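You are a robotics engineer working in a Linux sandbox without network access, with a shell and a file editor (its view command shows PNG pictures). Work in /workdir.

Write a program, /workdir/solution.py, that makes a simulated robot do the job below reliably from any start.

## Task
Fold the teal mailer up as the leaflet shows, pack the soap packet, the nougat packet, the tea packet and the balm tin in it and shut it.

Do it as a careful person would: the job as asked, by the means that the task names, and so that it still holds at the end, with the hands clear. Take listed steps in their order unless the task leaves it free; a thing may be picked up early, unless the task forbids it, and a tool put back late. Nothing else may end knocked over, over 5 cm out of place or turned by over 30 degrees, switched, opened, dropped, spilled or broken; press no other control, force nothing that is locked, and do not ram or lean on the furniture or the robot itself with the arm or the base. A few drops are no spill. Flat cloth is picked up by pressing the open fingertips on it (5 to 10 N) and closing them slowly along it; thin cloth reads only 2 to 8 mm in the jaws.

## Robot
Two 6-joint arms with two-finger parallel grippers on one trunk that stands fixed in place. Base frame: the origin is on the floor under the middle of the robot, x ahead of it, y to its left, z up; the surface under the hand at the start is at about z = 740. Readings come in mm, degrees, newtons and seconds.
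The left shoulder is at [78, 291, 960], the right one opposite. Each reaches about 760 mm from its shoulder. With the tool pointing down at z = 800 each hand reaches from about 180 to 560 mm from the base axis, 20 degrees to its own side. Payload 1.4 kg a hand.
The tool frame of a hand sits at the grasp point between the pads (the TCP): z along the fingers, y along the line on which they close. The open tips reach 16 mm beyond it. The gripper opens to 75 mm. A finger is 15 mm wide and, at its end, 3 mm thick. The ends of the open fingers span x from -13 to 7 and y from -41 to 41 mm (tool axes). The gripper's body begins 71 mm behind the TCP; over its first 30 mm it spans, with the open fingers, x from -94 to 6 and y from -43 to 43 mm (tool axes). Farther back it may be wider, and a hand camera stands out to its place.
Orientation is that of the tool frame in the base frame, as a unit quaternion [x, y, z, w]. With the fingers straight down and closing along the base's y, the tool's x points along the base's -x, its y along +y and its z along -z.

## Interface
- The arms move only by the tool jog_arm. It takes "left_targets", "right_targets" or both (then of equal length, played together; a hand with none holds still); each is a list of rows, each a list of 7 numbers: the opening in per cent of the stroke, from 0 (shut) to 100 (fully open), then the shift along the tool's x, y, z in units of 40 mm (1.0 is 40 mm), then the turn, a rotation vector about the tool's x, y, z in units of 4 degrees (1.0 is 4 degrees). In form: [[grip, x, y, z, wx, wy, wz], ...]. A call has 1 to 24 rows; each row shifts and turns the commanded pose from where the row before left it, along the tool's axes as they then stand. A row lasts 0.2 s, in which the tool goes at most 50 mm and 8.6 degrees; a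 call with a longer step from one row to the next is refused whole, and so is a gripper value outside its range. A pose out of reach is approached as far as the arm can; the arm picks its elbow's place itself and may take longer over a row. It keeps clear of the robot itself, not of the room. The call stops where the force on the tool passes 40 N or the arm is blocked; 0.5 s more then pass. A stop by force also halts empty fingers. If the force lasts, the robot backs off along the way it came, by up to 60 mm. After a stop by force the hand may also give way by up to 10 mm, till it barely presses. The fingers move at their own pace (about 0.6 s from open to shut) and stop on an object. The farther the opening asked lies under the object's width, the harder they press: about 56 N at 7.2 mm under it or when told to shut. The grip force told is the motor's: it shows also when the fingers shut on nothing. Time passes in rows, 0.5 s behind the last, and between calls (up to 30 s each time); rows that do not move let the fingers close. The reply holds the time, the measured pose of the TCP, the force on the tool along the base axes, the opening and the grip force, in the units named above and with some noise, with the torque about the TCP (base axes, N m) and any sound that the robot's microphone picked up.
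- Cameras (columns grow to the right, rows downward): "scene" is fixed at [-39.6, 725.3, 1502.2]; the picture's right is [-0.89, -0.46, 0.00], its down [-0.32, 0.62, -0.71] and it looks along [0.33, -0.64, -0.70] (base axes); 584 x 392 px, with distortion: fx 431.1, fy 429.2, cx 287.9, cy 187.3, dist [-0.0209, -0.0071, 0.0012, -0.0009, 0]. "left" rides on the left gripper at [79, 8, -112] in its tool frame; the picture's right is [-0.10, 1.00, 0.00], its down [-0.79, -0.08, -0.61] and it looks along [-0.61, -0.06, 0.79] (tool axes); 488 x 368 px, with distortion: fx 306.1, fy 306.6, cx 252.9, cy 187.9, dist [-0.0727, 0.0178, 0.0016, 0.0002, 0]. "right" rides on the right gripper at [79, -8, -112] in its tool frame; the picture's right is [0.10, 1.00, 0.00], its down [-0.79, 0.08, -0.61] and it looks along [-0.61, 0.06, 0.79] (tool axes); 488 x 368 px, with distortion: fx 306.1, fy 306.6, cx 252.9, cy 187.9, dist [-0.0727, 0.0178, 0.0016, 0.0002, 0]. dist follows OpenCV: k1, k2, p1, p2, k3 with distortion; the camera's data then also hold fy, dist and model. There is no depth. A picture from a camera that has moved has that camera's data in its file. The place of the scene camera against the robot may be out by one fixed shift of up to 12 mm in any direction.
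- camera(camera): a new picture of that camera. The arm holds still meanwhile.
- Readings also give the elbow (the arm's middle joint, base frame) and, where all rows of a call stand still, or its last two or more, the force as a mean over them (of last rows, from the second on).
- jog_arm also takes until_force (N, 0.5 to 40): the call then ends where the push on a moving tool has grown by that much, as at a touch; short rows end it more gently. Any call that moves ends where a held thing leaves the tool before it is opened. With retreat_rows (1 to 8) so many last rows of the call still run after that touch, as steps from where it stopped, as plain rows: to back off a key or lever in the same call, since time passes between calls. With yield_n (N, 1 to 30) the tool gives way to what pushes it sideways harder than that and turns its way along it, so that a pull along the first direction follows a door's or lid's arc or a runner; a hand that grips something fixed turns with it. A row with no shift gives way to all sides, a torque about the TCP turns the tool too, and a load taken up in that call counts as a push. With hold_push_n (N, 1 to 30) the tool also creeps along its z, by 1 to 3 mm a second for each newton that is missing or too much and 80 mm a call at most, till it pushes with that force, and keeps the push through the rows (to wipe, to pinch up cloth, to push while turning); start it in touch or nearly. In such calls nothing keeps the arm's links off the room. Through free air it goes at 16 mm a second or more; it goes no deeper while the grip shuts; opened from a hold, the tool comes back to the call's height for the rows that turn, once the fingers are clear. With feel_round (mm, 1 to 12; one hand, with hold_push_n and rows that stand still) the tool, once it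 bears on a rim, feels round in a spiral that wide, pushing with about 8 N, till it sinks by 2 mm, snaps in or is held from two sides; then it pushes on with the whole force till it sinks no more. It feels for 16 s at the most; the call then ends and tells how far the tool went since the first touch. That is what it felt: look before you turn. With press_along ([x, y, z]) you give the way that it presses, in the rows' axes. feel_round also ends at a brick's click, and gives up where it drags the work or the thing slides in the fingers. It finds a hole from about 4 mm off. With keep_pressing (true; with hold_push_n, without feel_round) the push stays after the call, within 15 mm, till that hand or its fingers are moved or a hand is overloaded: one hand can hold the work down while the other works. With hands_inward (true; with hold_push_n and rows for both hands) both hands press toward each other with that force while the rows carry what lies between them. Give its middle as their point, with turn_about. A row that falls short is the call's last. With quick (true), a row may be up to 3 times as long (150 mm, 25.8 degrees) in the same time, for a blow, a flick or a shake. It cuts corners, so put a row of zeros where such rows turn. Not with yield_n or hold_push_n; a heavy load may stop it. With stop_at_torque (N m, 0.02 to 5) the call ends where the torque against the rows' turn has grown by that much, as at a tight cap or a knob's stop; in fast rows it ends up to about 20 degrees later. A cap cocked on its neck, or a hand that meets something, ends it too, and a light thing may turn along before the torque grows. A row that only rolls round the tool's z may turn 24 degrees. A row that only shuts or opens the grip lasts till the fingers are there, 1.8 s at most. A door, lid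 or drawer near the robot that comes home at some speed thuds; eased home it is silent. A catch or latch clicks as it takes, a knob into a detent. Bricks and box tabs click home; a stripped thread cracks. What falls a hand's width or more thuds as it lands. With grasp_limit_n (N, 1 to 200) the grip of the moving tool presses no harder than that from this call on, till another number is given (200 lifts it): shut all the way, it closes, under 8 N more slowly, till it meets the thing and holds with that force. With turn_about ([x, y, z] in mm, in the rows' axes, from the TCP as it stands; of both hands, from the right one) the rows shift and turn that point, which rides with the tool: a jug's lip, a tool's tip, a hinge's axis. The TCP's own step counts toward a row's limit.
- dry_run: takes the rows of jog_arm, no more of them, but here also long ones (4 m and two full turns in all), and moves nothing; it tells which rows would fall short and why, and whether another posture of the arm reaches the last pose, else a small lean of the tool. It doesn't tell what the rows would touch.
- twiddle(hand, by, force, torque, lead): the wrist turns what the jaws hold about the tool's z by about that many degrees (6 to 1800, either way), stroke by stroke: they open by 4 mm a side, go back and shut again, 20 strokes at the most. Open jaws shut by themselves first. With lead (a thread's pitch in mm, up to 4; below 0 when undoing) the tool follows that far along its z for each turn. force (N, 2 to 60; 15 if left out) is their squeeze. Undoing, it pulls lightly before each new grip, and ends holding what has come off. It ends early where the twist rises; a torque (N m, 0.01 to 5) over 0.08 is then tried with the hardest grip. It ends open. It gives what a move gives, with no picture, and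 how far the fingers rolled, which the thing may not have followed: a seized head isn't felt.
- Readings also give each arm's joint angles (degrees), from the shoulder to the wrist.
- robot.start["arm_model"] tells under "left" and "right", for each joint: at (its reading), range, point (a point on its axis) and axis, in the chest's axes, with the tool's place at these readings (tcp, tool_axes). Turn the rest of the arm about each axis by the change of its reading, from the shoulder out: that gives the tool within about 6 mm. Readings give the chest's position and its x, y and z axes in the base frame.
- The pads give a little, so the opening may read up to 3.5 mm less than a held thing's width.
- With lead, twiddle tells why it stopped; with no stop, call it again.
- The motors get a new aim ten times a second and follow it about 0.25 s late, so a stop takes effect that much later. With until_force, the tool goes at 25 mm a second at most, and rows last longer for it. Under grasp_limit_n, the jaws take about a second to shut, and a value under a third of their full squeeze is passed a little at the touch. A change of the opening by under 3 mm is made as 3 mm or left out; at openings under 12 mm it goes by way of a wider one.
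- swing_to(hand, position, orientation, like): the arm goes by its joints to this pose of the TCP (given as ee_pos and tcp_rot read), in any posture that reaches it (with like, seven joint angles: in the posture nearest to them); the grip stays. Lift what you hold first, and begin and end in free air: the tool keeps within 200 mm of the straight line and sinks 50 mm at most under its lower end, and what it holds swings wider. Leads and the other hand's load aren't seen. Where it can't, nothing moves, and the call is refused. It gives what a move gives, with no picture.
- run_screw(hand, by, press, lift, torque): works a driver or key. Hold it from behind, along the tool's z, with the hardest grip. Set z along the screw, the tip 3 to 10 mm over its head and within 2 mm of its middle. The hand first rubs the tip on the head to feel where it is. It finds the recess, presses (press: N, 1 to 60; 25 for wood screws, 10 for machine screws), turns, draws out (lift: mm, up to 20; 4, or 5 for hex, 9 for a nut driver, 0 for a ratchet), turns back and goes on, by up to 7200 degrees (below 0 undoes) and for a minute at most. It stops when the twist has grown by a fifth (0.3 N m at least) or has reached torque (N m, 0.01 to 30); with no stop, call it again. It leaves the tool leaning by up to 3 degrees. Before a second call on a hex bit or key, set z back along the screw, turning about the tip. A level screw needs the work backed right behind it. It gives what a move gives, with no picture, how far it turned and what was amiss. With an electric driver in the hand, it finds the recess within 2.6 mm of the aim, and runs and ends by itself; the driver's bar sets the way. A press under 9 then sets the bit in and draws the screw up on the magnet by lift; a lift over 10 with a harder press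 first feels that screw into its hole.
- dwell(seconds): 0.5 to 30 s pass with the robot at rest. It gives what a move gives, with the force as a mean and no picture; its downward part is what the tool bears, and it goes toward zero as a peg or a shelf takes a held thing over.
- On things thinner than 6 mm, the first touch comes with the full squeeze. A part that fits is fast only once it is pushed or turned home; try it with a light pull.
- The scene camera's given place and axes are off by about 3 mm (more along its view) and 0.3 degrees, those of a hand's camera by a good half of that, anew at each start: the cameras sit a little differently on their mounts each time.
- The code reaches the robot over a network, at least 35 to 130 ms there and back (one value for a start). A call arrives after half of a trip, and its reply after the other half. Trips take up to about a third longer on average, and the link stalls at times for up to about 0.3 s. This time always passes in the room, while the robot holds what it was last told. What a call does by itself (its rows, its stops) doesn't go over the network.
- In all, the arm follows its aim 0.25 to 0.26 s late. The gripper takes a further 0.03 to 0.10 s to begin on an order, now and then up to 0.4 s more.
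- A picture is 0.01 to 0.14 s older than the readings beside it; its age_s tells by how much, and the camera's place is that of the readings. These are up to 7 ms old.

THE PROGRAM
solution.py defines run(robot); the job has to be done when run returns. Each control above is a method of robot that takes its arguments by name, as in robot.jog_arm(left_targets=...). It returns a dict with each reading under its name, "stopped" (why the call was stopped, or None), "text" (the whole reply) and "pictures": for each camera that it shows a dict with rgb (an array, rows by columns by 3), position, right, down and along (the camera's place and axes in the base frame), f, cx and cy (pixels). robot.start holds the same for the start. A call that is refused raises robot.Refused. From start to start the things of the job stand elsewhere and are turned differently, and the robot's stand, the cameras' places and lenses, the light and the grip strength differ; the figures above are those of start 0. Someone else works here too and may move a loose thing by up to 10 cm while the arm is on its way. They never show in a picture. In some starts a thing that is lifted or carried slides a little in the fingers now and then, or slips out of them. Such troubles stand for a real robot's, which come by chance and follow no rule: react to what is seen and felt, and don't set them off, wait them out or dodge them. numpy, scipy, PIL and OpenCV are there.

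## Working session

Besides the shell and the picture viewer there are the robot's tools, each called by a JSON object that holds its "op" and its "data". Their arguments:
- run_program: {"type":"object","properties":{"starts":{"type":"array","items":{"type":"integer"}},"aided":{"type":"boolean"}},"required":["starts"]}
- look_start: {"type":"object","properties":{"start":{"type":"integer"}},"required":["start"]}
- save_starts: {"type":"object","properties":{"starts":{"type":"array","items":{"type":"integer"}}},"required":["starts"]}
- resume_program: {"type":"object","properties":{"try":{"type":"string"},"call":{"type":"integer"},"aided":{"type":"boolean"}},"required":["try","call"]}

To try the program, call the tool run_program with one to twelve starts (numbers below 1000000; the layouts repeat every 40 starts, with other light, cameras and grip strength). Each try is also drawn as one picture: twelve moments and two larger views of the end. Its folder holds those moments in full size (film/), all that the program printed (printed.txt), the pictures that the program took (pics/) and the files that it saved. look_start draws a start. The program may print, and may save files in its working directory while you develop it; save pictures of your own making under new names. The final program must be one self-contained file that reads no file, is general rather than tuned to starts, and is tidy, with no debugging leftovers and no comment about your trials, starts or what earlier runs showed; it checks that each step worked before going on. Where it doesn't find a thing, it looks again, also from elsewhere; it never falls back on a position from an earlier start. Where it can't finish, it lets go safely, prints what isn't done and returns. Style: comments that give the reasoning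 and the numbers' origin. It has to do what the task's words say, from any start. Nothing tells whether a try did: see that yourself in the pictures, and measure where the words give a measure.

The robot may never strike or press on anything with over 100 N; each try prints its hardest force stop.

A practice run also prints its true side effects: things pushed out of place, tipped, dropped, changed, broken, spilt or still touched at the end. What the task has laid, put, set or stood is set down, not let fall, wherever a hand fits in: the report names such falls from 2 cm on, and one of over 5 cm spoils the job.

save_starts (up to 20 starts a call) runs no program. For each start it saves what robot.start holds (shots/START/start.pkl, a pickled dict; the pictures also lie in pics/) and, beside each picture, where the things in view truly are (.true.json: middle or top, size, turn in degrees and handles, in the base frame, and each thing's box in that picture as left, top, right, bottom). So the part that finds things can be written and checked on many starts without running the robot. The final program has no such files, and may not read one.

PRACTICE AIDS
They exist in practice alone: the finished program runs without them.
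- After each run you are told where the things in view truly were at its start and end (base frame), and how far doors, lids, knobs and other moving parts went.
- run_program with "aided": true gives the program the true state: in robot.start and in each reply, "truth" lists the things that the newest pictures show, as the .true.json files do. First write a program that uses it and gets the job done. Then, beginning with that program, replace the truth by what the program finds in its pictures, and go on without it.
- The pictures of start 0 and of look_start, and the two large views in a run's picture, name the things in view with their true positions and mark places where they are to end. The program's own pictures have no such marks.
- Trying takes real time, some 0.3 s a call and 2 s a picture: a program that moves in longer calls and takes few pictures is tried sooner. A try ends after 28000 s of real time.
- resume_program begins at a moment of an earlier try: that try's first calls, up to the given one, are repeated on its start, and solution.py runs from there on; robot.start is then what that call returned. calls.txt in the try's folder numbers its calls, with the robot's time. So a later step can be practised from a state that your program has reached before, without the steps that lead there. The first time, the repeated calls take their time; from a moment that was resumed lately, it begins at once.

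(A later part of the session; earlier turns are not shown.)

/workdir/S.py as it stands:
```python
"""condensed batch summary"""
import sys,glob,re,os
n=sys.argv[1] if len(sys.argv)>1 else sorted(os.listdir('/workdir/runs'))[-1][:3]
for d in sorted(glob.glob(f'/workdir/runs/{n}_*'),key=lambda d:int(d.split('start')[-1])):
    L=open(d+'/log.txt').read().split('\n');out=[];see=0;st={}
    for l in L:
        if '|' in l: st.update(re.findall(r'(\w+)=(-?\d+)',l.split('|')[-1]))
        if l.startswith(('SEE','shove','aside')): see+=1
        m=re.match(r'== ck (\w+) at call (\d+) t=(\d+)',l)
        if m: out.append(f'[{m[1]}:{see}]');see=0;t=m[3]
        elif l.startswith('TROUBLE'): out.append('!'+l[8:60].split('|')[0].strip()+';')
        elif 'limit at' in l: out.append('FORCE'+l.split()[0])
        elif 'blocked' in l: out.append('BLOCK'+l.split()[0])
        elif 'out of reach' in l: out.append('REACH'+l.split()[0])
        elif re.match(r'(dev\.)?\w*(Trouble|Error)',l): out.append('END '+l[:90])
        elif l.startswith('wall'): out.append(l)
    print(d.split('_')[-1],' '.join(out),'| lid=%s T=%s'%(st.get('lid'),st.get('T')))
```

{"op": "run_program", "data": {"starts": [1,3,5,7,10,15,16,17,18,19], "aided": true}}

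```text
start 1: the program ran to its end; ended at 752 s after 487 calls; force stops 0; side effects: none; picture: runs/105_start1/film.png
truly, at the start (base frame, mm): teal mailer middle [455.0, -31.0, 741.0], turned -176.0 degrees; soap packet middle [672.0, 163.0, 751.0], turned 48.0 degrees; teal mailer inside top [455.0, -35.0, 743.0], turned -176.0 degrees; nougat packet middle [485.0, 163.0, 750.0], turned 162.0 degrees; tea packet middle [357.0, -493.0, 751.0], turned -107.0 degrees; balm tin middle [510.0, -445.0, 751.0], turned -77.0 degrees; teal mailer right lid wing middle [358.0, -207.0, 741.0], turned to 0.0 degrees (shut 90.0, open 0.0); teal mailer right back ear middle [341.0, -122.0, 741.0], turned to 0.0 degrees (shut 90.0, open 0.0); teal mailer lid middle [466.0, -200.0, 741.0], turned to -0.0 degrees (shut 90.0, open 0.0); teal mailer tuck flap middle [470.0, -280.0, 741.0], turned to -0.0 degrees (shut 90.0, open 0.0); teal mailer back wall middle [460.0, -116.0, 741.0], turned to -0.0 degrees (shut 90.0, open 0.0); teal mailer right outer wall middle [328.0, -39.0, 741.0], turned to -0.0 degrees (shut 90.0, open 0.0); teal mailer right wall top middle [296.0, -41.0, 741.0], turned to -0.0 degrees (shut 90.0, open 0.0); teal mailer right inner wall middle [264.0, -42.0, 741.0], turned to -0.0 degrees (shut 90.0, open 0.0); teal mailer left lid wing middle [574.0, -194.0, 741.0], turned to 0.0 degrees (shut 90.0, open 0.0); teal mailer right front ear middle [330.0, 46.0, 741.0], turned to -0.0 degrees (shut 90.0, open 0.0)
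truly, at the end (base frame, mm): teal mailer middle [455.0, -31.0, 741.0], turned -176.0 degrees; soap packet middle [490.0, 475.0, 751.0], turned 113.0 degrees; teal mailer inside top [455.0, -35.0, 743.0], turned -176.0 degrees; nougat packet middle [362.0, 471.0, 750.0], turned -151.0 degrees; tea packet middle [357.0, -493.0, 751.0], turned -107.0 degrees; balm tin middle [510.0, -445.0, 751.0], turned -77.0 degrees; teal mailer right lid wing middle [358.0, -207.0, 741.0], turned to 0.0 degrees (shut 90.0, open 0.0); teal mailer tuck flap middle [470.0, -280.0, 741.0], turned to -0.0 degrees (shut 90.0, open 0.0); teal mailer right back ear middle [341.0, -122.0, 741.0], turned to 0.0 degrees (shut 90.0, open 0.0); teal mailer lid middle [466.0, -200.0, 741.0], turned to -0.0 degrees (shut 90.0, open 0.0); teal mailer back wall middle [460.0, -116.0, 741.0], turned to -0.0 degrees (shut 90.0, open 0.0); teal mailer right wall top middle [296.0, -41.0, 741.0], turned to -0.0 degrees (shut 90.0, open 0.0); teal mailer right inner wall middle [264.0, -42.0, 741.0], turned to -0.0 degrees (shut 90.0, open 0.0); teal mailer right outer wall middle [328.0, -39.0, 741.0], turned to -0.0 degrees (shut 90.0, open 0.0); teal mailer left lid wing middle [574.0, -194.0, 741.0], turned to 0.0 degrees (shut 90.0, open 0.0); teal mailer left back ear middle [580.0, -107.0, 741.0], turned to 0.0 degrees (shut 90.0, open 0.0)
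truly, parts that move: teal mailer right lid wing turns from 90 (shut) to 0 (open) degrees: 0 at the start, 0 to 0 on the way, 0 at the end; teal mailer right back ear turns from 90 (shut) to 0 (open) degrees: 0 at the start, 0 to 0 on the way, 0 at the end; teal mailer lid turns from 90 (shut) to 0 (open) degrees: -0 at the start, -0 to -0 on the way, -0 at the end; teal mailer tuck flap turns from 90 (shut) to 0 (open) degrees: -0 at the start, -0 to -0 on the way, -0 at the end; teal mailer back wall turns from 90 (shut) to 0 (open) degrees: -0 at the start, -0 to -0 on the way, -0 at the end; teal mailer right outer wall turns from 90 (shut) to 0 (open) degrees: -0 at the start, -0 to -0 on the way, -0 at the end; teal mailer right wall top turns from 90 (shut) to 0 (open) degrees: -0 at the start, -0 to -0 on the way, -0 at the end; teal mailer right inner wall turns from 90 (shut) to 0 (open) degrees: -0 at the start, -0 to -0 on the way, -0 at the end

start 3: the program ran to its end; ended at 1602 s after 968 calls; force stops 1, the hardest at 40 N; side effects: none; picture: runs/105_start3/film.png
truly, at the start (base frame, mm): teal mailer middle [314.0, 166.0, 741.0], turned -51.0 degrees; soap packet middle [204.0, 453.0, 751.0], turned -92.0 degrees; teal mailer inside top [317.0, 168.0, 743.0], turned -51.0 degrees; nougat packet middle [289.0, 451.0, 750.0], turned 81.0 degrees; tea packet middle [377.0, -189.0, 751.0], turned 7.0 degrees; balm tin middle [417.0, -291.0, 751.0], turned 146.0 degrees; teal mailer right front ear middle [325.0, 20.0, 741.0], turned to -0.0 degrees (shut 90.0, open 0.0); teal mailer front wall middle [248.0, 112.0, 741.0], turned to 0.0 degrees (shut 90.0, open 0.0); teal mailer right outer wall middle [395.0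, 67.0, 741.0], turned to -0.0 degrees (shut 90.0, open 0.0); teal mailer right wall top middle [415.0, 42.0, 741.0], turned to 0.0 degrees (shut 90.0, open 0.0); teal mailer right inner wall middle [435.0, 17.0, 741.0], turned to 0.0 degrees (shut 90.0, open 0.0); teal mailer left back ear middle [303.0, 312.0, 741.0], turned to 0.0 degrees (shut 90.0, open 0.0); teal mailer left outer wall middle [233.0, 265.0, 741.0], turned to -0.0 degrees (shut 90.0, open 0.0); teal mailer left wall top middle [213.0, 290.0, 741.0], turned to 0.0 degrees (shut 90.0, open 0.0); teal mailer back wall middle [380.0, 220.0, 741.0], turned to -0.0 degrees (shut 90.0, open 0.0); teal mailer left inner wall middle [193.0, 314.0, 741.0], turned to 0.0 degrees (shut 90.0, open 0.0)
truly, at the end (base frame, mm): teal mailer right wall top middle [472.0, -100.0, 799.0], turned to 93.6 degrees (shut 90.0, open 0.0); teal mailer left wall top middle [490.0, 89.0, 800.0], turned to 88.5 degrees (shut 90.0, open 0.0); teal mailer right lid wing middle [473.0, -87.0, 778.0], turned to 103.4 degrees (shut 90.0, open 0.0); teal mailer right outer wall middle [472.0, -103.0, 771.0], turned to 89.5 degrees (shut 90.0, open 0.0); teal mailer right inner wall middle [473.0, -96.0, 771.0], turned to 85.7 degrees (shut 90.0, open 0.0); teal mailer left lid wing middle [488.0, 77.0, 778.0], turned to 102.2 degrees (shut 90.0, open 0.0); teal mailer left outer wall middle [490.0, 93.0, 771.0], turned to 89.5 degrees (shut 90.0, open 0.0); teal mailer left inner wall middle [489.0, 86.0, 771.0], turned to 90.8 degrees (shut 90.0, open 0.0); teal mailer tuck flap middle [427.0, 0.0, 773.0], turned to 90.4 degrees (shut 90.0, open 0.0); teal mailer front wall middle [424.0, 0.0, 770.0], turned to 89.1 degrees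 (shut 90.0, open 0.0); teal mailer lid middle [481.0, -5.0, 799.0], turned to 89.2 degrees (shut 90.0, open 0.0); teal mailer back wall middle [537.0, -10.0, 771.0], turned to 91.2 degrees (shut 90.0, open 0.0); leaflet middle [707.0, 71.0, 873.0], turned -87.0 degrees
truly, parts that move: teal mailer right front ear turns from 90 (shut) to 0 (open) degrees: -0 at the start, -6.9 to 136.1 on the way, 89.5 at the end; teal mailer front wall turns from 90 (shut) to 0 (open) degrees: 0 at the start, 0 to 138.1 on the way, 89.1 at the end; teal mailer right outer wall turns from 90 (shut) to 0 (open) degrees: -0 at the start, -0.1 to 90.4 on the way, 89.5 at the end; teal mailer right wall top turns from 90 (shut) to 0 (open) degrees: 0 at the start, 0 to 98.2 on the way, 93.6 at the end; teal mailer right inner wall turns from 90 (shut) to 0 (open) degrees: 0 at the start, 0 to 109.1 on the way, 85.7 at the end; teal mailer left back ear turns from 90 (shut) to 0 (open) degrees: 0 at the start, -1.1 to 161.5 on the way, 89.5 at the end; teal mailer left outer wall turns from 90 (shut) to 0 (open) degrees: -0 at the start, -0.1 to 90.3 on the way, 89.5 at the end; teal mailer left wall top turns from 90 (shut) to 0 (open) degrees: 0 at the start, -0.4 to 98.3 on the way, 88.5 at the end

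start 5: the program ran to its end; ended at 1647 s after 999 calls; force stops 0; side effects: none; picture: runs/105_start5/film.png
truly, at the start (base frame, mm): teal mailer middle [451.0, 113.0, 741.0], turned -127.0 degrees; soap packet middle [363.0, 427.0, 751.0], turned 158.0 degrees; teal mailer inside top [454.0, 110.0, 743.0], turned -127.0 degrees; nougat packet middle [375.0, 316.0, 750.0], turned -169.0 degrees; tea packet middle [433.0, -187.0, 751.0], turned -136.0 degrees; balm tin middle [568.0, -321.0, 751.0], turned 52.0 degrees; teal mailer front wall middle [383.0, 164.0, 741.0], turned to 0.0 degrees (shut 90.0, open 0.0); teal mailer right inner wall middle [335.0, -40.0, 741.0], turned to 0.0 degrees (shut 90.0, open 0.0); teal mailer right wall top middle [355.0, -15.0, 741.0], turned to 0.0 degrees (shut 90.0, open 0.0); teal mailer right outer wall middle [374.0, 11.0, 741.0], turned to -0.0 degrees (shut 90.0, open 0.0); teal mailer left front ear middle [456.0, 259.0, 741.0], turned to -0.0 degrees (shut 90.0, open 0.0); teal mailer right front ear middle [312.0, 68.0, 741.0], turned to -0.0 degrees (shut 90.0, open 0.0); teal mailer right back ear middle [446.0, -34.0, 741.0], turned to 0.0 degrees (shut 90.0, open 0.0); teal mailer left outer wall middle [528.0, 214.0, 741.0], turned to -0.0 degrees (shut 90.0, open 0.0); teal mailer left wall top middle [547.0, 240.0, 741.0], turned to 0.0 degrees (shut 90.0, open 0.0); teal mailer back wall middle [519.0, 61.0, 741.0], turned to -0.0 degrees (shut 90.0, open 0.0)
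truly, at the end (base frame, mm): teal mailer right wall top middle [462.0, -93.0, 799.0], turned to 93.7 degrees (shut 90.0, open 0.0); teal mailer left wall top middle [482.0, 96.0, 800.0], turned to 87.0 degrees (shut 90.0, open 0.0); teal mailer left lid wing middle [480.0, 84.0, 779.0], turned to 102.2 degrees (shut 90.0, open 0.0); teal mailer right outer wall middle [461.0, -96.0, 771.0], turned to 89.5 degrees (shut 90.0, open 0.0); teal mailer right lid wing middle [462.0, -80.0, 779.0], turned to 102.8 degrees (shut 90.0, open 0.0); teal mailer left outer wall middle [482.0, 100.0, 771.0], turned to 89.5 degrees (shut 90.0, open 0.0); teal mailer right inner wall middle [462.0, -89.0, 771.0], turned to 85.6 degrees (shut 90.0, open 0.0); teal mailer left inner wall middle [482.0, 93.0, 771.0], turned to 92.2 degrees (shut 90.0, open 0.0); teal mailer tuck flap middle [418.0, 7.0, 774.0], turned to 90.8 degrees (shut 90.0, open 0.0); teal mailer front wall middle [415.0, 8.0, 770.0], turned to 89.1 degrees (shut 90.0, open 0.0); teal mailer lid middle [472.0, 2.0, 799.0], turned to 88.8 degrees (shut 90.0, open 0.0); teal mailer back wall middle [527.0, -4.0, 771.0], turned to 91.2 degrees (shut 90.0, open 0.0)
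truly, parts that move: teal mailer front wall turns from 90 (shut) to 0 (open) degrees: 0 at the start, 0 to 143.1 on the way, 89.1 at the end; teal mailer right inner wall turns from 90 (shut) to 0 (open) degrees: 0 at the start, 0 to 105.6 on the way, 85.6 at the end; teal mailer right wall top turns from 90 (shut) to 0 (open) degrees: 0 at the start, 0 to 99.4 on the way, 93.7 at the end; teal mailer right outer wall turns from 90 (shut) to 0 (open) degrees: -0 at the start, -0.1 to 90.4 on the way, 89.5 at the end; teal mailer left front ear turns from 90 (shut) to 0 (open) degrees: -0 at the start, -19.1 to 153.4 on the way, 89.5 at the end; teal mailer right front ear turns from 90 (shut) to 0 (open) degrees: -0 at the start, -19.1 to 138.1 on the way, 89.5 at the end; teal mailer right back ear turns from 90 (shut) to 0 (open) degrees: 0 at the start, -5.3 to 129.4 on the way, 89.5 at the end; teal mailer left outer wall turns from 90 (shut) to 0 (open) degrees: -0 at the start, -0.1 to 89.9 on the way, 89.5 at the end

start 7: the program ran to its end; ended at 1739 s after 1030 calls; force stops 0; side effects: none; picture: runs/105_start7/film.png
truly, at the start (base frame, mm): teal mailer middle [501.0, 51.0, 741.0], turned 84.0 degrees; soap packet middle [486.0, 477.0, 751.0], turned 68.0 degrees; teal mailer inside top [497.0, 51.0, 743.0], turned 84.0 degrees; nougat packet middle [561.0, 369.0, 750.0], turned 100.0 degrees; tea packet middle [422.0, -259.0, 751.0], turned -77.0 degrees; balm tin middle [296.0, -128.0, 751.0], turned 29.0 degrees; teal mailer left lid wing middle [320.0, -38.0, 741.0], turned to 0.0 degrees (shut 90.0, open 0.0); teal mailer left back ear middle [404.0, -59.0, 741.0], turned to 0.0 degrees (shut 90.0, open 0.0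); teal mailer tuck flap middle [253.0, 79.0, 741.0], turned to -0.0 degrees (shut 90.0, open 0.0); teal mailer lid middle [333.0, 70.0, 741.0], turned to -0.0 degrees (shut 90.0, open 0.0); teal mailer back wall middle [416.0, 60.0, 741.0], turned to -0.0 degrees (shut 90.0, open 0.0); teal mailer left outer wall middle [487.0, -76.0, 741.0], turned to -0.0 degrees (shut 90.0, open 0.0); teal mailer left wall top middle [483.0, -108.0, 741.0], turned to 0.0 degrees (shut 90.0, open 0.0); teal mailer left inner wall middle [480.0, -140.0, 741.0], turned to 0.0 degrees (shut 90.0, open 0.0); teal mailer right lid wing middle [344.0, 178.0, 741.0], turned to 0.0 degrees (shut 90.0, open 0.0); teal mailer right back ear middle [431.0, 179.0, 741.0], turned to 0.0 degrees (shut 90.0, open 0.0)
truly, at the end (base frame, mm): teal mailer right wall top middle [481.0, -89.0, 799.0], turned to 93.5 degrees (shut 90.0, open 0.0); teal mailer left wall top middle [490.0, 101.0, 800.0], turned to 85.5 degrees (shut 90.0, open 0.0); teal mailer right lid wing middle [481.0, -76.0, 780.0], turned to 103.8 degrees (shut 90.0, open 0.0); teal mailer right outer wall middle [481.0, -92.0, 771.0], turned to 89.5 degrees (shut 90.0, open 0.0); teal mailer right inner wall middle [481.0, -85.0, 771.0], turned to 85.8 degrees (shut 90.0, open 0.0); teal mailer left lid wing middle [488.0, 89.0, 779.0], turned to 102.2 degrees (shut 90.0, open 0.0); teal mailer left outer wall middle [490.0, 105.0, 771.0], turned to 89.5 degrees (shut 90.0, open 0.0); teal mailer left inner wall middle [490.0, 97.0, 772.0], turned to 93.8 degrees (shut 90.0, open 0.0); teal mailer tuck flap middle [431.0, 9.0, 775.0], turned to 91.6 degrees (shut 90.0, open 0.0); teal mailer front wall middle [429.0, 9.0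, 770.0], turned to 89.1 degrees (shut 90.0, open 0.0); teal mailer lid middle [486.0, 6.0, 800.0], turned to 88.0 degrees (shut 90.0, open 0.0); teal mailer back wall middle [541.0, 3.0, 771.0], turned to 91.3 degrees (shut 90.0, open 0.0)
truly, parts that move: teal mailer left lid wing turns from 90 (shut) to 0 (open) degrees: 0 at the start, -1.3 to 172 on the way, 102.2 at the end; teal mailer left back ear turns from 90 (shut) to 0 (open) degrees: 0 at the start, -1.1 to 165.2 on the way, 89.5 at the end; teal mailer tuck flap turns from 90 (shut) to 0 (open) degrees: -0 at the start, -0 to 115.9 on the way, 91.6 at the end; teal mailer lid turns from 90 (shut) to 0 (open) degrees: -0 at the start, -6.4 to 88.4 on the way, 88 at the end; teal mailer back wall turns from 90 (shut) to 0 (open) degrees: -0 at the start, -0.1 to 137.4 on the way, 91.3 at the end; teal mailer left outer wall turns from 90 (shut) to 0 (open) degrees: -0 at the start, -0.1 to 90.4 on the way, 89.5 at the end; teal mailer left wall top turns from 90 (shut) to 0 (open) degrees: 0 at the start, 0 to 98.8 on the way, 85.5 at the end; teal mailer left inner wall turns from 90 (shut) to 0 (open) degrees: 0 at the start, 0 to 108.6 on the way, 93.8 at the end

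start 10: the program ran to its end; ended at 1733 s after 1089 calls; force stops 0; side effects: none; picture: runs/105_start10/film.png
truly, at the start (base frame, mm): teal mailer middle [303.0, -163.0, 741.0], turned -14.0 degrees; soap packet middle [193.0, 130.0, 751.0], turned 75.0 degrees; teal mailer inside top [304.0, -159.0, 743.0], turned -14.0 degrees; nougat packet middle [292.0, 197.0, 750.0], turned 173.0 degrees; tea packet middle [235.0, -547.0, 751.0], turned -50.0 degrees; balm tin middle [463.0, -475.0, 751.0], turned 91.0 degrees; teal mailer back wall middle [324.0, -80.0, 741.0], turned to -0.0 degrees (shut 90.0, open 0.0); teal mailer left back ear middle [207.0, -52.0, 741.0], turned to 0.0 degrees (shut 90.0, open 0.0); teal mailer left lid wing middle [240.0, 29.0, 741.0], turned to 0.0 degrees (shut 90.0, open 0.0); teal mailer lid middle [344.0, 2.0, 741.0], turned to -0.0 degrees (shut 90.0, open 0.0); teal mailer left outer wall middle [180.0, -132.0, 741.0], turned to -0.0 degrees (shut 90.0, open 0.0); teal mailer tuck flap middle [364.0, 80.0, 741.0], turned to -0.0 degrees (shut 90.0, open 0.0); teal mailer right lid wing middle [450.0, -24.0, 741.0], turned to 0.0 degrees (shut 90.0, open 0.0); teal mailer right back ear middle [440.0, -110.0, 741.0], turned to 0.0 degrees (shut 90.0, open 0.0); teal mailer left front ear middle [166.0, -215.0, 741.0], turned to -0.0 degrees (shut 90.0, open 0.0); teal mailer front wall middle [282.0, -245.0, 741.0], turned to 0.0 degrees (shut 90.0, open 0.0)
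truly, at the end (base frame, mm): teal mailer right wall top middle [450.0, -103.0, 800.0], turned to 87.2 degrees (shut 90.0, open 0.0); teal mailer left wall top middle [476.0, 85.0, 799.0], turned to 90.6 degrees (shut 90.0, open 0.0); teal mailer right lid wing middle [451.0, -90.0, 779.0], turned to 103.3 degrees (shut 90.0, open 0.0); teal mailer right outer wall middle [449.0, -107.0, 771.0], turned to 89.5 degrees (shut 90.0, open 0.0); teal mailer right inner wall middle [450.0, -100.0, 771.0], turned to 92.1 degrees (shut 90.0, open 0.0); teal mailer left lid wing middle [474.0, 73.0, 779.0], turned to 102.2 degrees (shut 90.0, open 0.0); teal mailer left outer wall middle [476.0, 89.0, 771.0], turned to 89.5 degrees (shut 90.0, open 0.0); teal mailer left inner wall middle [475.0, 81.0, 771.0], turned to 88.7 degrees (shut 90.0, open 0.0); teal mailer tuck flap middle [409.0, -2.0, 774.0], turned to 91.2 degrees (shut 90.0, open 0.0); teal mailer front wall middle [406.0, -1.0, 770.0], turned to 89.1 degrees (shut 90.0, open 0.0); teal mailer lid middle [463.0, -9.0, 800.0], turned to 88.4 degrees (shut 90.0, open 0.0); teal mailer back wall middle [518.0, -17.0, 771.0], turned to 91.3 degrees (shut 90.0, open 0.0)
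truly, parts that move: teal mailer back wall turns from 90 (shut) to 0 (open) degrees: -0 at the start, -0.1 to 137.6 on the way, 91.3 at the end; teal mailer left back ear turns from 90 (shut) to 0 (open) degrees: 0 at the start, -1.1 to 163.7 on the way, 89.5 at the end; teal mailer left lid wing turns from 90 (shut) to 0 (open) degrees: 0 at the start, -0.6 to 172 on the way, 102.2 at the end; teal mailer lid turns from 90 (shut) to 0 (open) degrees: -0 at the start, -4.1 to 88.8 on the way, 88.4 at the end; teal mailer left outer wall turns from 90 (shut) to 0 (open) degrees: -0 at the start, -0.1 to 90.4 on the way, 89.5 at the end; teal mailer tuck flap turns from 90 (shut) to 0 (open) degrees: -0 at the start, -0 to 116 on the way, 91.2 at the end; teal mailer right lid wing turns from 90 (shut) to 0 (open) degrees: 0 at the start, -0.8 to 172 on the way, 103.3 at the end; teal mailer right back ear turns from 90 (shut) to 0 (open) degrees: 0 at the start, -5.9 to 128.6 on the way, 89.5 at the end

start 15: the program ran to its end; ended at 1772 s after 1101 calls; force stops 0; side effects: none; picture: runs/105_start15/film.png
truly, at the start (base frame, mm): teal mailer middle [333.0, -41.0, 741.0], turned -85.0 degrees; soap packet middle [413.0, 387.0, 751.0], turned -46.0 degrees; teal mailer inside top [337.0, -41.0, 743.0], turned -85.0 degrees; nougat packet middle [245.0, 243.0, 750.0], turned 126.0 degrees; tea packet middle [601.0, -251.0, 751.0], turned -11.0 degrees; balm tin middle [394.0, -432.0, 751.0], turned 116.0 degrees; teal mailer left wall top middle [319.0, 118.0, 741.0], turned to 0.0 degrees (shut 90.0, open 0.0); teal mailer left outer wall middle [322.0, 86.0, 741.0], turned to -0.0 degrees (shut 90.0, open 0.0); teal mailer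 left inner wall middle [316.0, 150.0, 741.0], turned to 0.0 degrees (shut 90.0, open 0.0); teal mailer left front ear middle [239.0, 71.0, 741.0], turned to -0.0 degrees (shut 90.0, open 0.0); teal mailer left back ear middle [406.0, 86.0, 741.0], turned to 0.0 degrees (shut 90.0, open 0.0); teal mailer right front ear middle [260.0, -168.0, 741.0], turned to -0.0 degrees (shut 90.0, open 0.0); teal mailer right outer wall middle [345.0, -168.0, 741.0], turned to -0.0 degrees (shut 90.0, open 0.0); teal mailer right wall top middle [348.0, -200.0, 741.0], turned to 0.0 degrees (shut 90.0, open 0.0); teal mailer right inner wall middle [350.0, -232.0, 741.0], turned to 0.0 degrees (shut 90.0, open 0.0); teal mailer front wall middle [248.0, -49.0, 741.0], turned to 0.0 degrees (shut 90.0, open 0.0)
truly, at the end (base frame, mm): teal mailer right wall top middle [472.0, -98.0, 799.0], turned to 93.0 degrees (shut 90.0, open 0.0); teal mailer left wall top middle [478.0, 92.0, 800.0], turned to 87.3 degrees (shut 90.0, open 0.0); teal mailer right lid wing middle [472.0, -85.0, 778.0], turned to 103.0 degrees (shut 90.0, open 0.0); teal mailer right outer wall middle [472.0, -102.0, 771.0], turned to 89.5 degrees (shut 90.0, open 0.0); teal mailer left lid wing middle [477.0, 79.0, 778.0], turned to 102.0 degrees (shut 90.0, open 0.0); teal mailer right inner wall middle [472.0, -95.0, 771.0], turned to 86.3 degrees (shut 90.0, open 0.0); teal mailer left outer wall middle [478.0, 95.0, 771.0], turned to 89.5 degrees (shut 90.0, open 0.0); teal mailer left inner wall middle [478.0, 88.0, 771.0], turned to 92.0 degrees (shut 90.0, open 0.0); teal mailer tuck flap middle [421.0, -2.0, 773.0], turned to 90.3 degrees (shut 90.0, open 0.0); teal mailer front wall middle [418.0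, -2.0, 770.0], turned to 89.1 degrees (shut 90.0, open 0.0); teal mailer lid middle [475.0, -3.0, 799.0], turned to 89.3 degrees (shut 90.0, open 0.0); teal mailer back wall middle [531.0, -5.0, 771.0], turned to 91.2 degrees (shut 90.0, open 0.0)
truly, parts that move: teal mailer left wall top turns from 90 (shut) to 0 (open) degrees: 0 at the start, -0.4 to 98.1 on the way, 87.3 at the end; teal mailer left outer wall turns from 90 (shut) to 0 (open) degrees: -0 at the start, -0.1 to 90.4 on the way, 89.5 at the end; teal mailer left inner wall turns from 90 (shut) to 0 (open) degrees: 0 at the start, 0 to 109.7 on the way, 92 at the end; teal mailer left front ear turns from 90 (shut) to 0 (open) degrees: -0 at the start, -12.5 to 137.2 on the way, 89.5 at the end; teal mailer left back ear turns from 90 (shut) to 0 (open) degrees: 0 at the start, -0.8 to 161 on the way, 89.5 at the end; teal mailer right front ear turns from 90 (shut) to 0 (open) degrees: -0 at the start, -12.5 to 136.6 on the way, 89.5 at the end; teal mailer right outer wall turns from 90 (shut) to 0 (open) degrees: -0 at the start, -0.1 to 90.4 on the way, 89.5 at the end; teal mailer right wall top turns from 90 (shut) to 0 (open) degrees: 0 at the start, 0 to 98.1 on the way, 93 at the end

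start 16: the program ran to its end; ended at 1612 s after 1004 calls; force stops 0; side effects: none; picture: runs/105_start16/film.png
truly, at the start (base frame, mm): teal mailer middle [542.0, 43.0, 741.0], turned 123.0 degrees; soap packet middle [366.0, 336.0, 751.0], turned -91.0 degrees; teal mailer inside top [538.0, 41.0, 743.0], turned 123.0 degrees; nougat packet middle [264.0, 162.0, 750.0], turned 93.0 degrees; tea packet middle [431.0, -315.0, 751.0], turned 120.0 degrees; balm tin middle [330.0, -321.0, 751.0], turned 61.0 degrees; teal mailer tuck flap middle [333.0, -94.0, 741.0], turned to -0.0 degrees (shut 90.0, open 0.0); teal mailer lid middle [400.0, -50.0, 741.0], turned to -0.0 degrees (shut 90.0, open 0.0); teal mailer left lid wing middle [459.0, -141.0, 741.0], turned to 0.0 degrees (shut 90.0, open 0.0); teal mailer right lid wing middle [340.0, 40.0, 741.0], turned to 0.0 degrees (shut 90.0, open 0.0); teal mailer right back ear middle [406.0, 97.0, 741.0], turned to 0.0 degrees (shut 90.0, open 0.0); teal mailer back wall middle [470.0, -4.0, 741.0], turned to -0.0 degrees (shut 90.0, open 0.0); teal mailer right inner wall middle [437.0, 204.0, 741.0], turned to 0.0 degrees (shut 90.0, open 0.0); teal mailer right wall top middle [454.0, 177.0, 741.0], turned to 0.0 degrees (shut 90.0, open 0.0); teal mailer right outer wall middle [472.0, 150.0, 741.0], turned to -0.0 degrees (shut 90.0, open 0.0); teal mailer left back ear middle [537.0, -103.0, 741.0], turned to 0.0 degrees (shut 90.0, open 0.0)
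truly, at the end (base frame, mm): teal mailer left wall top middle [479.0, 97.0, 800.0], turned to 89.4 degrees (shut 90.0, open 0.0); teal mailer right wall top middle [486.0, -93.0, 799.0], turned to 93.6 degrees (shut 90.0, open 0.0); teal mailer left lid wing middle [478.0, 84.0, 779.0], turned to 102.3 degrees (shut 90.0, open 0.0); teal mailer left outer wall middle [478.0, 100.0, 771.0], turned to 89.5 degrees (shut 90.0, open 0.0); teal mailer left inner wall middle [479.0, 93.0, 771.0], turned to 89.9 degrees (shut 90.0, open 0.0); teal mailer right lid wing middle [485.0, -80.0, 779.0], turned to 103.7 degrees (shut 90.0, open 0.0); teal mailer right outer wall middle [487.0, -97.0, 771.0], turned to 89.5 degrees (shut 90.0, open 0.0); teal mailer right inner wall middle [486.0, -90.0, 771.0], turned to 85.7 degrees (shut 90.0, open 0.0); teal mailer tuck flap middle [429.0, 0.0, 774.0], turned to 91.1 degrees (shut 90.0, open 0.0); teal mailer front wall middle [426.0, -1.0, 770.0], turned to 89.1 degrees (shut 90.0, open 0.0); teal mailer lid middle [483.0, 2.0, 800.0], turned to 88.5 degrees (shut 90.0, open 0.0); teal mailer back wall middle [538.0, 4.0, 771.0], turned to 91.3 degrees (shut 90.0, open 0.0)
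truly, parts that move: teal mailer tuck flap turns from 90 (shut) to 0 (open) degrees: -0 at the start, -0 to 115.9 on the way, 91.1 at the end; teal mailer lid turns from 90 (shut) to 0 (open) degrees: -0 at the start, -6.9 to 88.8 on the way, 88.5 at the end; teal mailer left lid wing turns from 90 (shut) to 0 (open) degrees: 0 at the start, -1.5 to 172 on the way, 102.3 at the end; teal mailer right lid wing turns from 90 (shut) to 0 (open) degrees: 0 at the start, -0.1 to 172 on the way, 103.7 at the end; teal mailer right back ear turns from 90 (shut) to 0 (open) degrees: 0 at the start, -5 to 128.7 on the way, 89.5 at the end; teal mailer back wall turns from 90 (shut) to 0 (open) degrees: -0 at the start, -0 to 137.2 on the way, 91.3 at the end; teal mailer right inner wall turns from 90 (shut) to 0 (open) degrees: 0 at the start, -0.1 to 111.2 on the way, 85.7 at the end; teal mailer right wall top turns from 90 (shut) to 0 (open) degrees: 0 at the start, 0 to 97.9 on the way, 93.6 at the end

start 17: the program ran to its end; ended at 1470 s after 913 calls; force stops 0; side effects: none; picture: runs/105_start17/film.png
truly, at the start (base frame, mm): teal mailer middle [342.0, -65.0, 741.0], turned 116.0 degrees; soap packet middle [339.0, 262.0, 751.0], turned -24.0 degrees; teal mailer inside top [338.0, -67.0, 743.0], turned 116.0 degrees; nougat packet middle [424.0, 199.0, 750.0], turned -179.0 degrees; tea packet middle [214.0, -395.0, 751.0], turned 169.0 degrees; balm tin middle [321.0, -385.0, 751.0], turned -153.0 degrees; teal mailer right outer wall middle [285.0, 49.0, 741.0], turned to -0.0 degrees (shut 90.0, open 0.0); teal mailer right wall top middle [271.0, 78.0, 741.0], turned to 0.0 degrees (shut 90.0, open 0.0); teal mailer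 right back ear middle [213.0, 5.0, 741.0], turned to 0.0 degrees (shut 90.0, open 0.0); teal mailer right inner wall middle [257.0, 107.0, 741.0], turned to 0.0 degrees (shut 90.0, open 0.0); teal mailer left inner wall middle [426.0, -237.0, 741.0], turned to 0.0 degrees (shut 90.0, open 0.0); teal mailer right front ear middle [364.0, 79.0, 741.0], turned to -0.0 degrees (shut 90.0, open 0.0); teal mailer left wall top middle [412.0, -209.0, 741.0], turned to 0.0 degrees (shut 90.0, open 0.0); teal mailer left back ear middle [319.0, -210.0, 741.0], turned to 0.0 degrees (shut 90.0, open 0.0); teal mailer left outer wall middle [398.0, -180.0, 741.0], turned to -0.0 degrees (shut 90.0, open 0.0); teal mailer back wall middle [265.0, -103.0, 741.0], turned to -0.0 degrees (shut 90.0, open 0.0)
truly, at the end (base frame, mm): teal mailer middle [443.0, 1.0, 741.0], turned -92.0 degrees; teal mailer inside top [447.0, 0.0, 743.0], turned -92.0 degrees; tea packet middle [266.0, -419.0, 751.0], turned 169.0 degrees; teal mailer right inner wall middle [438.0, -106.0, 803.0], turned to 68.5 degrees (shut 90.0, open 0.0); teal mailer right wall top middle [437.0, -133.0, 790.0], turned to 40.7 degrees (shut 90.0, open 0.0); teal mailer right lid wing middle [511.0, -111.0, 854.0], turned to 0.0 degrees (shut 90.0, open 0.0); teal mailer right front ear middle [403.0, -96.0, 772.0], turned to 81.4 degrees (shut 90.0, open 0.0); teal mailer left front ear middle [410.0, 107.0, 772.0], turned to 66.5 degrees (shut 90.0, open 0.0); teal mailer right outer wall middle [438.0, -116.0, 764.0], turned to 51.5 degrees (shut 90.0, open 0.0); teal mailer tuck flap middle [521.0, -3.0, 933.0], turned to 13.0 degrees (shut 90.0, open 0.0); teal mailer left inner wall middle [451.0,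 186.0, 769.0], turned to 21.1 degrees (shut 90.0, open 0.0); teal mailer left lid wing middle [520.0, 106.0, 854.0], turned to 0.1 degrees (shut 90.0, open 0.0); teal mailer right back ear middle [474.0, -100.0, 772.0], turned to 80.5 degrees (shut 90.0, open 0.0); teal mailer left wall top middle [449.0, 159.0, 753.0], turned to 0.8 degrees (shut 90.0, open 0.0); teal mailer front wall middle [383.0, 3.0, 770.0], turned to 83.2 degrees (shut 90.0, open 0.0); teal mailer left outer wall middle [448.0, 128.0, 747.0], turned to 10.9 degrees (shut 90.0, open 0.0)
truly, parts that move: teal mailer right outer wall turns from 90 (shut) to 0 (open) degrees: -0 at the start, -0 to 90.5 on the way, 51.5 at the end; teal mailer right wall top turns from 90 (shut) to 0 (open) degrees: 0 at the start, 0 to 80 on the way, 40.7 at the end; teal mailer right back ear turns from 90 (shut) to 0 (open) degrees: 0 at the start, -0.8 to 130.2 on the way, 80.5 at the end; teal mailer right inner wall turns from 90 (shut) to 0 (open) degrees: 0 at the start, 0 to 123.1 on the way, 68.5 at the end; teal mailer left inner wall turns from 90 (shut) to 0 (open) degrees: 0 at the start, 0 to 48.1 on the way, 21.1 at the end; teal mailer right front ear turns from 90 (shut) to 0 (open) degrees: -0 at the start, -10.9 to 136.9 on the way, 81.4 at the end; teal mailer left wall top turns from 90 (shut) to 0 (open) degrees: 0 at the start, 0 to 7.7 on the way, 0.8 at the end; teal mailer left back ear turns from 90 (shut) to 0 (open) degrees: 0 at the start, -14.4 to 127.7 on the way, 67.4 at the end

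start 18: the program ran to its end; ended at 1671 s after 1042 calls; force stops 1, the hardest at 40 N; side effects: none; picture: runs/105_start18/film.png
truly, at the start (base frame, mm): teal mailer middle [470.0, 43.0, 741.0], turned -113.0 degrees; soap packet middle [432.0, 327.0, 751.0], turned 75.0 degrees; teal mailer inside top [474.0, 41.0, 743.0], turned -113.0 degrees; nougat packet middle [548.0, 322.0, 750.0], turned 137.0 degrees; tea packet middle [640.0, -392.0, 751.0], turned -59.0 degrees; balm tin middle [469.0, -277.0, 751.0], turned 93.0 degrees; teal mailer right inner wall middle [395.0, -133.0, 741.0], turned to 0.0 degrees (shut 90.0, open 0.0); teal mailer right wall top middle [407.0, -104.0, 741.0], turned to 0.0 degrees (shut 90.0, open 0.0); teal mailer right outer wall middle [420.0, -74.0, 741.0], turned to -0.0 degrees (shut 90.0, open 0.0); teal mailer right front ear middle [346.0, -34.0, 741.0], turned to -0.0 degrees (shut 90.0, open 0.0); teal mailer right back ear middle [500.0, -101.0, 741.0], turned to 0.0 degrees (shut 90.0, open 0.0); teal mailer right lid wing middle [584.0, -124.0, 741.0], turned to 0.0 degrees (shut 90.0, open 0.0); teal mailer front wall middle [392.0, 76.0, 741.0], turned to 0.0 degrees (shut 90.0, open 0.0); teal mailer back wall middle [549.0, 9.0, 741.0], turned to -0.0 degrees (shut 90.0, open 0.0); teal mailer lid middle [626.0, -24.0, 741.0], turned to -0.0 degrees (shut 90.0, open 0.0); teal mailer left front ear middle [441.0, 186.0, 741.0], turned to -0.0 degrees (shut 90.0, open 0.0)
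truly, at the end (base frame, mm): teal mailer right wall top middle [448.0, -108.0, 799.0], turned to 93.6 degrees (shut 90.0, open 0.0); teal mailer left wall top middle [459.0, 82.0, 800.0], turned to 85.5 degrees (shut 90.0, open 0.0); teal mailer right lid wing middle [448.0, -95.0, 779.0], turned to 103.2 degrees (shut 90.0, open 0.0); teal mailer right outer wall middle [448.0, -111.0, 771.0], turned to 89.5 degrees (shut 90.0, open 0.0); teal mailer left lid wing middle [457.0, 70.0, 779.0], turned to 102.2 degrees (shut 90.0, open 0.0); teal mailer right inner wall middle [448.0, -104.0, 771.0], turned to 85.6 degrees (shut 90.0, open 0.0); teal mailer left outer wall middle [459.0, 86.0, 771.0], turned to 89.5 degrees (shut 90.0, open 0.0); teal mailer left inner wall middle [459.0, 79.0, 772.0], turned to 93.7 degrees (shut 90.0, open 0.0); teal mailer tuck flap middle [400.0, -10.0, 775.0], turned to 91.6 degrees (shut 90.0, open 0.0); teal mailer lid middle [454.0, -13.0, 800.0], turned to 88.0 degrees (shut 90.0, open 0.0); teal mailer front wall middle [397.0, -9.0, 770.0], turned to 89.1 degrees (shut 90.0, open 0.0); teal mailer back wall middle [509.0, -16.0, 771.0], turned to 91.3 degrees (shut 90.0, open 0.0)
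truly, parts that move: teal mailer right inner wall turns from 90 (shut) to 0 (open) degrees: 0 at the start, -0.1 to 110.5 on the way, 85.6 at the end; teal mailer right wall top turns from 90 (shut) to 0 (open) degrees: 0 at the start, 0 to 99 on the way, 93.6 at the end; teal mailer right outer wall turns from 90 (shut) to 0 (open) degrees: -0 at the start, -0.3 to 90.4 on the way, 89.5 at the end; teal mailer right front ear turns from 90 (shut) to 0 (open) degrees: -0 at the start, -4.1 to 140 on the way, 89.5 at the end; teal mailer right back ear turns from 90 (shut) to 0 (open) degrees: 0 at the start, -11 to 129 on the way, 89.5 at the end; teal mailer right lid wing turns from 90 (shut) to 0 (open) degrees: 0 at the start, -0.5 to 172 on the way, 103.2 at the end; teal mailer front wall turns from 90 (shut) to 0 (open) degrees: 0 at the start, 0 to 136.7 on the way, 89.1 at the end; teal mailer back wall turns from 90 (shut) to 0 (open) degrees: -0 at the start, -0 to 140.1 on the way, 91.3 at the end

start 19: the program ran to its end; ended at 1706 s after 1056 calls; force stops 0; side effects: none; picture: runs/105_start19/film.png
truly, at the start (base frame, mm): teal mailer middle [573.0, -69.0, 741.0], turned 95.0 degrees; soap packet middle [393.0, 291.0, 751.0], turned 3.0 degrees; teal mailer inside top [569.0, -69.0, 743.0], turned 95.0 degrees; nougat packet middle [435.0, 185.0, 750.0], turned 169.0 degrees; tea packet middle [505.0, -401.0, 751.0], turned -179.0 degrees; balm tin middle [421.0, -288.0, 751.0], turned 8.0 degrees; teal mailer left lid wing middle [412.0, -191.0, 741.0], turned to 0.0 degrees (shut 90.0, open 0.0); teal mailer tuck flap middle [324.0, -90.0, 741.0], turned to -0.0 degrees (shut 90.0, open 0.0); teal mailer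 lid middle [404.0, -84.0, 741.0], turned to -0.0 degrees (shut 90.0, open 0.0); teal mailer right lid wing middle [393.0, 24.0, 741.0], turned to 0.0 degrees (shut 90.0, open 0.0); teal mailer left back ear middle [499.0, -196.0, 741.0], turned to 0.0 degrees (shut 90.0, open 0.0); teal mailer back wall middle [487.0, -76.0, 741.0], turned to -0.0 degrees (shut 90.0, open 0.0); teal mailer right back ear middle [478.0, 43.0, 741.0], turned to 0.0 degrees (shut 90.0, open 0.0); teal mailer left outer wall middle [583.0, -196.0, 741.0], turned to -0.0 degrees (shut 90.0, open 0.0); teal mailer left wall top middle [586.0, -228.0, 741.0], turned to 0.0 degrees (shut 90.0, open 0.0); teal mailer left inner wall middle [589.0, -260.0, 741.0], turned to 0.0 degrees (shut 90.0, open 0.0)
truly, at the end (base frame, mm): teal mailer right wall top middle [476.0, -83.0, 799.0], turned to 93.6 degrees (shut 90.0, open 0.0); teal mailer left wall top middle [482.0, 107.0, 800.0], turned to 87.6 degrees (shut 90.0, open 0.0); teal mailer right outer wall middle [476.0, -87.0, 771.0], turned to 89.5 degrees (shut 90.0, open 0.0); teal mailer right lid wing middle [477.0, -71.0, 776.0], turned to 102.2 degrees (shut 90.0, open 0.0); teal mailer right inner wall middle [476.0, -80.0, 771.0], turned to 85.7 degrees (shut 90.0, open 0.0); teal mailer left outer wall middle [482.0, 110.0, 771.0], turned to 89.5 degrees (shut 90.0, open 0.0); teal mailer left lid wing middle [482.0, 94.0, 776.0], turned to 102.2 degrees (shut 90.0, open 0.0); teal mailer left inner wall middle [482.0, 103.0, 771.0], turned to 91.6 degrees (shut 90.0, open 0.0); teal mailer front wall middle [422.0, 13.0, 770.0], turned to 89.2 degrees (shut 90.0, open 0.0); teal mailer tuck flap middle [425.0, 13.0, 769.0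], turned to 88.0 degrees (shut 90.0, open 0.0); teal mailer lid middle [480.0, 12.0, 797.0], turned to 91.5 degrees (shut 90.0, open 0.0); teal mailer back wall middle [535.0, 10.0, 771.0], turned to 90.9 degrees (shut 90.0, open 0.0)
truly, parts that move: teal mailer left lid wing turns from 90 (shut) to 0 (open) degrees: 0 at the start, -0.2 to 172 on the way, 102.2 at the end; teal mailer tuck flap turns from 90 (shut) to 0 (open) degrees: -0 at the start, -0 to 115.9 on the way, 88 at the end; teal mailer lid turns from 90 (shut) to 0 (open) degrees: -0 at the start, -5.3 to 91.5 on the way, 91.5 at the end; teal mailer right lid wing turns from 90 (shut) to 0 (open) degrees: 0 at the start, -0.3 to 172 on the way, 102.2 at the end; teal mailer left back ear turns from 90 (shut) to 0 (open) degrees: 0 at the start, -3.9 to 163.1 on the way, 89.5 at the end; teal mailer back wall turns from 90 (shut) to 0 (open) degrees: -0 at the start, -0 to 136.6 on the way, 90.9 at the end; teal mailer right back ear turns from 90 (shut) to 0 (open) degrees: 0 at the start, -3.9 to 130.3 on the way, 89.5 at the end; teal mailer left outer wall turns from 90 (shut) to 0 (open) degrees: -0 at the start, -0.1 to 90.4 on the way, 89.5 at the end
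```

```bash
cd /workdir; python S.py
```

```text
start1 [1:0] !the left arm can't reach where it has to go; !the left arm can't reach where it has to go; !the soap packet isn't to be seen; !the soap packet isn't to be seen; !the soap packet isn't to be seen; !the soap packet isn't to be seen; END dev.Trouble: the soap packet isn't to be seen wall 587 | lid=None T=None
start3 [1:0] [2:3] [3:4] [4:0] FORCE#244 [5:3] [6:1] [7:3] [8:3] [9:2] [10:2] [11:4] [12:2] [13:2] wall 1942 | lid=90 T=90
start5 [1:0] [2:3] [3:3] [4:0] [5:4] [6:1] [7:3] [8:2] [9:2] [10:2] !an arm was stopped on its way; [11:5] [12:2] [13:2] wall 1981 | lid=90 T=90
start7 [1:0] [2:3] [3:4] [4:0] [5:4] [6:1] [7:3] [8:2] [9:2] [10:2] [11:4] [12:3] [13:3] wall 2060 | lid=88 T=91
start10 [1:0] !an arm was stopped on its way; [2:3] [3:3] [4:0] [5:4] [6:1] [7:3] [8:2] [9:2] [10:2] !the tea packet has gone; !the tea packet has gone; [11:7] [12:2] [13:2] wall 2030 | lid=89 T=91
start15 [1:0] [2:3] [3:6] [4:0] [5:4] [6:1] [7:3] [8:2] [9:2] [10:2] [11:4] REACH#860 [12:4] [13:5] wall 2095 | lid=90 T=90
start16 [1:0] [2:4] [3:3] [4:0] [5:3] [6:1] [7:3] [8:2] [9:2] [10:2] [11:4] [12:3] REACH#989 !see the right arm can't reach where it has to go; [13:3] wall 1945 | lid=89 T=91
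start17 [1:0] [2:3] [3:2] [4:0] [5:4] [6:1] [7:3] [8:2] [9:2] END dev.Trouble: the side walls won't lock wall 1711 | lid=0 T=13
start18 [1:0] !the jaws missed the tea packet; [2:5] FORCE#192 [3:4] [4:0] [5:3] [6:1] [7:3] [8:2] [9:2] [10:2] [11:4] [12:3] [13:3] wall 1964 | lid=88 T=91
start19 [1:0] !the jaws missed the soap packet; !the nougat packet has gone; [2:6] [3:4] [4:0] [5:3] [6:1] [7:3] [8:2] [9:2] [10:2] [11:4] REACH#864 [12:4] [13:3] wall 2029 | lid=92 T=88
```

```bash
cd /workdir; awk '/== ck 1/,0' runs/105_start1/log.txt | cut -c1-130 | head -32; echo; echo "--- 17"; awk '/== ck 9/,0' runs/105_start17/log.txt | grep -E "^(rails|square|clamped|turned|down|pinched|slid|seat|SEE|TROUBLE|==|dev|off)|heard|stopped" | cut -c1-140 | head -22
```

```text
== ck 1 at call 39 t=58
spot soap packet [664. 152.] | #61 
spot nougat packet [488. 164.] | #61 
spot tea packet [ 368. -480.] | #61 
spot balm tin [ 504. -432.] | #61 
  see tea packet [ 362. -498.] err [ 5.4 -5. ] 0 [  86 4982] | #64 
  see balm tin [ 515. -452.] err [ 5.4 -6.6] 0 [  94 3169] | #68 
  see nougat packet [496. 161.] err [11. -2.] 0 [  73 3668] | #72 
aside nougat packet 0 0 15 0 to [375. 470.] | #73 
  see nougat packet [495. 160.] err [ 9.6 -3. ] -1 [  93 6110] | #76 
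  grip 30 29.3 7.8 [-1.7  0.3 -2.3] | #81 
  see nougat packet [375. 470.] err [13.2 -1. ] -2 [  79 3864] | #90 
  see soap packet [672. 161.] err [ 0.  -1.8] -14 [ 57 338] | #94 
aside soap packet 0 0 50 0 to [495. 470.] | #95 
  see soap packet [672. 152.] err [  0. -11.] -3 [  88 4646] | #98 
TROUBLE the left arm can't reach where it has to go | #98 
  see soap packet None [  88 4646] | #106 
spot soap packet [664. 156.] | #128 
  see soap packet [670. 162.] err [-1.6 -0.6] -15 [ 66 358] | #131 
aside soap packet 0 0 50 0 to [495. 470.] | #132 
  see soap packet [671. 151.] err [ -1. -12.] -4 [  88 4880] | #135 
TROUBLE the left arm can't reach where it has to go | #135 
  see soap packet None [  88 4880] | #143 
spot soap packet [664. 156.] | #165 
  see soap packet [671. 158.] err [-1. -5.] -4 [ 70 466] | #168 
slide soap packet 166.92527994430975 30 70 | #169 
  slid [-11.9   2.9 -15.1] [2.3 0.4 0. ] | #173 
  see soap packet [680. 155.] err [ 6.  -7.4] -5 [  85 3607] | #177 
aside soap packet 270 0 42 0 to [495. 470.] | #178 
  see soap packet [677. 160.] err [ 3.  -2.4] -2 [  93 6917] | #181 
  grip 58 58.1 7.0 [ 1.   0.5 -2.8] | #188 
  see soap packet None [  28 5579] | #199 

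--- 17
== ck 9 at call 545 t=846
rails [-91.1  -0.4  51.6] | #551 F=80 lfe=76 lo=12 lt=6 li=34
square [-94.4  -0.8  43.7] [-0.8  2.1 21.3] | #552 F=92 B=86 lfe=70 rfe=88 lbe=70 rbe=78 lo=1 lt=1 li=22 ro=31
clamped 2.6 [150.4  -8.7  36.7] | #558 ro=33 rt=10 ri=10
turned 2.6 [140.3  -8.5  41. ] | #559 rbe=80 ro=39 rt=80 ri=12
off | #562 ro=32 rt=40 ri=16
down [102.2 -14.4  12.8] | #580 rfe=90 rbe=89 lo=4 ro=89 rt=72 ri=90
pinched 0 8.1 [ 97.3 -11.5  16.6] | #581 rt=69 ri=112 y=9
slid [ 98.  -12.   12.5] 9.2 | #585 tilt=0
slid [ 98.  -12.1  15. ] 9.2 | #590 y=7 tilt=0
slid [ 97.3 -11.4  12.2] 9.6 | #595 tilt=0
off | #598 ro=82 rt=45 ri=76 tilt=3
seat [78.5  1.6 59.9] | #601 rbe=87 lo=2 ro=49 rt=41 ri=80 x=450 tilt=0
SEE [448.  -4.] -90.5 err -2 -10 -0.5 lfe~78 rfe~90 rbe~90 lt~2 li~17 ro~47 rt~96 ri~43 0.92 | #616 T=13 rfe=81 rbe=80 ri=67
rails [-86.5  -7.5  48.9] | #622 lfe=69
square [-87.2 -14.1  45.8] [ 0.8  0.5 21.9] | #623 F=92 lfe=67 rfe=88 lo=0
down [98.3 -9.1 17.7] | #639 rfe=90 rbe=92 lo=3 ro=90 rt=53 ri=105
pinched 0 8.1 [95.6 -7.3 18.4] | #640 rbe=90 rt=57 ri=122
slid [ 96.8 -11.9  13.7] 9.2 | #644 rt=61 ri=119 x=448 y=5 yaw=-91 tilt=0
slid [ 97.6 -13.   11.8] 9.2 | #649 tilt=0
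slid [ 97.7 -12.3  16. ] 8.5 | #654 tilt=0
off | #657 rbe=88 ro=84 rt=46 ri=79
```

```bash
cd /workdir; for s in 3 18; do echo "--- $s"; grep -B3 -A3 "limit at" runs/105_start$s/log.txt | cut -c1-200; done; for s in 15 16 19; do echo "--- $s"; grep -B2 -A2 "out of reach" runs/105_start$s/log.txt | cut -c1-190; done
```

```text
--- 3
  short 0.8 | #241 
prise [ 45.  -56.4] (0, 8) caught 69.1 8.2 | #242 
  kept 54.0 13.6 | #243 F=47 y=-74
   #244 stopped: stopped in row 2 (right hand): the force on the tool passed its limit at 40 N (the readings are from after the stop); the commanded pose is now the measured one
  off | #247 F=18
SEE [349. -75.] 1.8 err -5 -1 1.0 F~16 0.95 | #257 
  short 1.8 | #259 
--- 18
== ck 2 at call 181 t=273
blank [468.  55.] -112 0.97 | #186 
shove left [-146.5   80.     0.   130. ] expect [417. -46.] -122 | #186 
   #192 stopped: stopped in row 13 (left hand): the force on the tool passed its limit at 40 N (the readings are from after the stop); the commanded pose is now the measured one
   lag 83 | #194 x=445 y=-10 yaw=-116
blank [444.   2.] -115 0.98 | #200 
shove right [ 111.   208.4 -109.   170. ] expect [385. 126.] -139 | #200 
--- 15
gripped 2.2 | #855 lid=-3 T=5
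carried | #858 lid=2 T=2 x=456 y=-2
   #860 right hand out of reach, approached as far as the arm can: row 1 (row 1: the arm can't take that pose from this posture; short by 0.0 mm and 3.0 degrees)
put | #863 T=11
SEE [457.  -1.] -90.9 err 0 1 -0.0 T~18 0.49 | #873 
--- 16
pressed [ 0.6 -0.5 11.2] [ 10.9 -39.1  61.8] | #987 lid=89 T=91 x=481
done | #988 x=483
   #989 right hand out of reach, approached as far as the arm can: row 8 (row 8: joint 4 at its end (1 is at the shoulder); short by 6.0 mm and 3.0 degrees)
TROUBLE see the right arm can't reach where it has to go | #991 B=91
SEE [475.   0.] -88.0 err -7 -2 -0.3 T~83 0.81 | #1004 
--- 19
gripped 2.2 | #859 T=2
carried | #862 lid=2 x=458 y=8
   #864 right hand out of reach, approached as far as the arm can: row 1 (row 1: the arm can't take that pose from this posture; short by 0.0 mm and 4.0 degrees)
put | #867 T=10
SEE [457.  -4.] -90.6 err -1 -11 -1.5  0.51 | #877 
```

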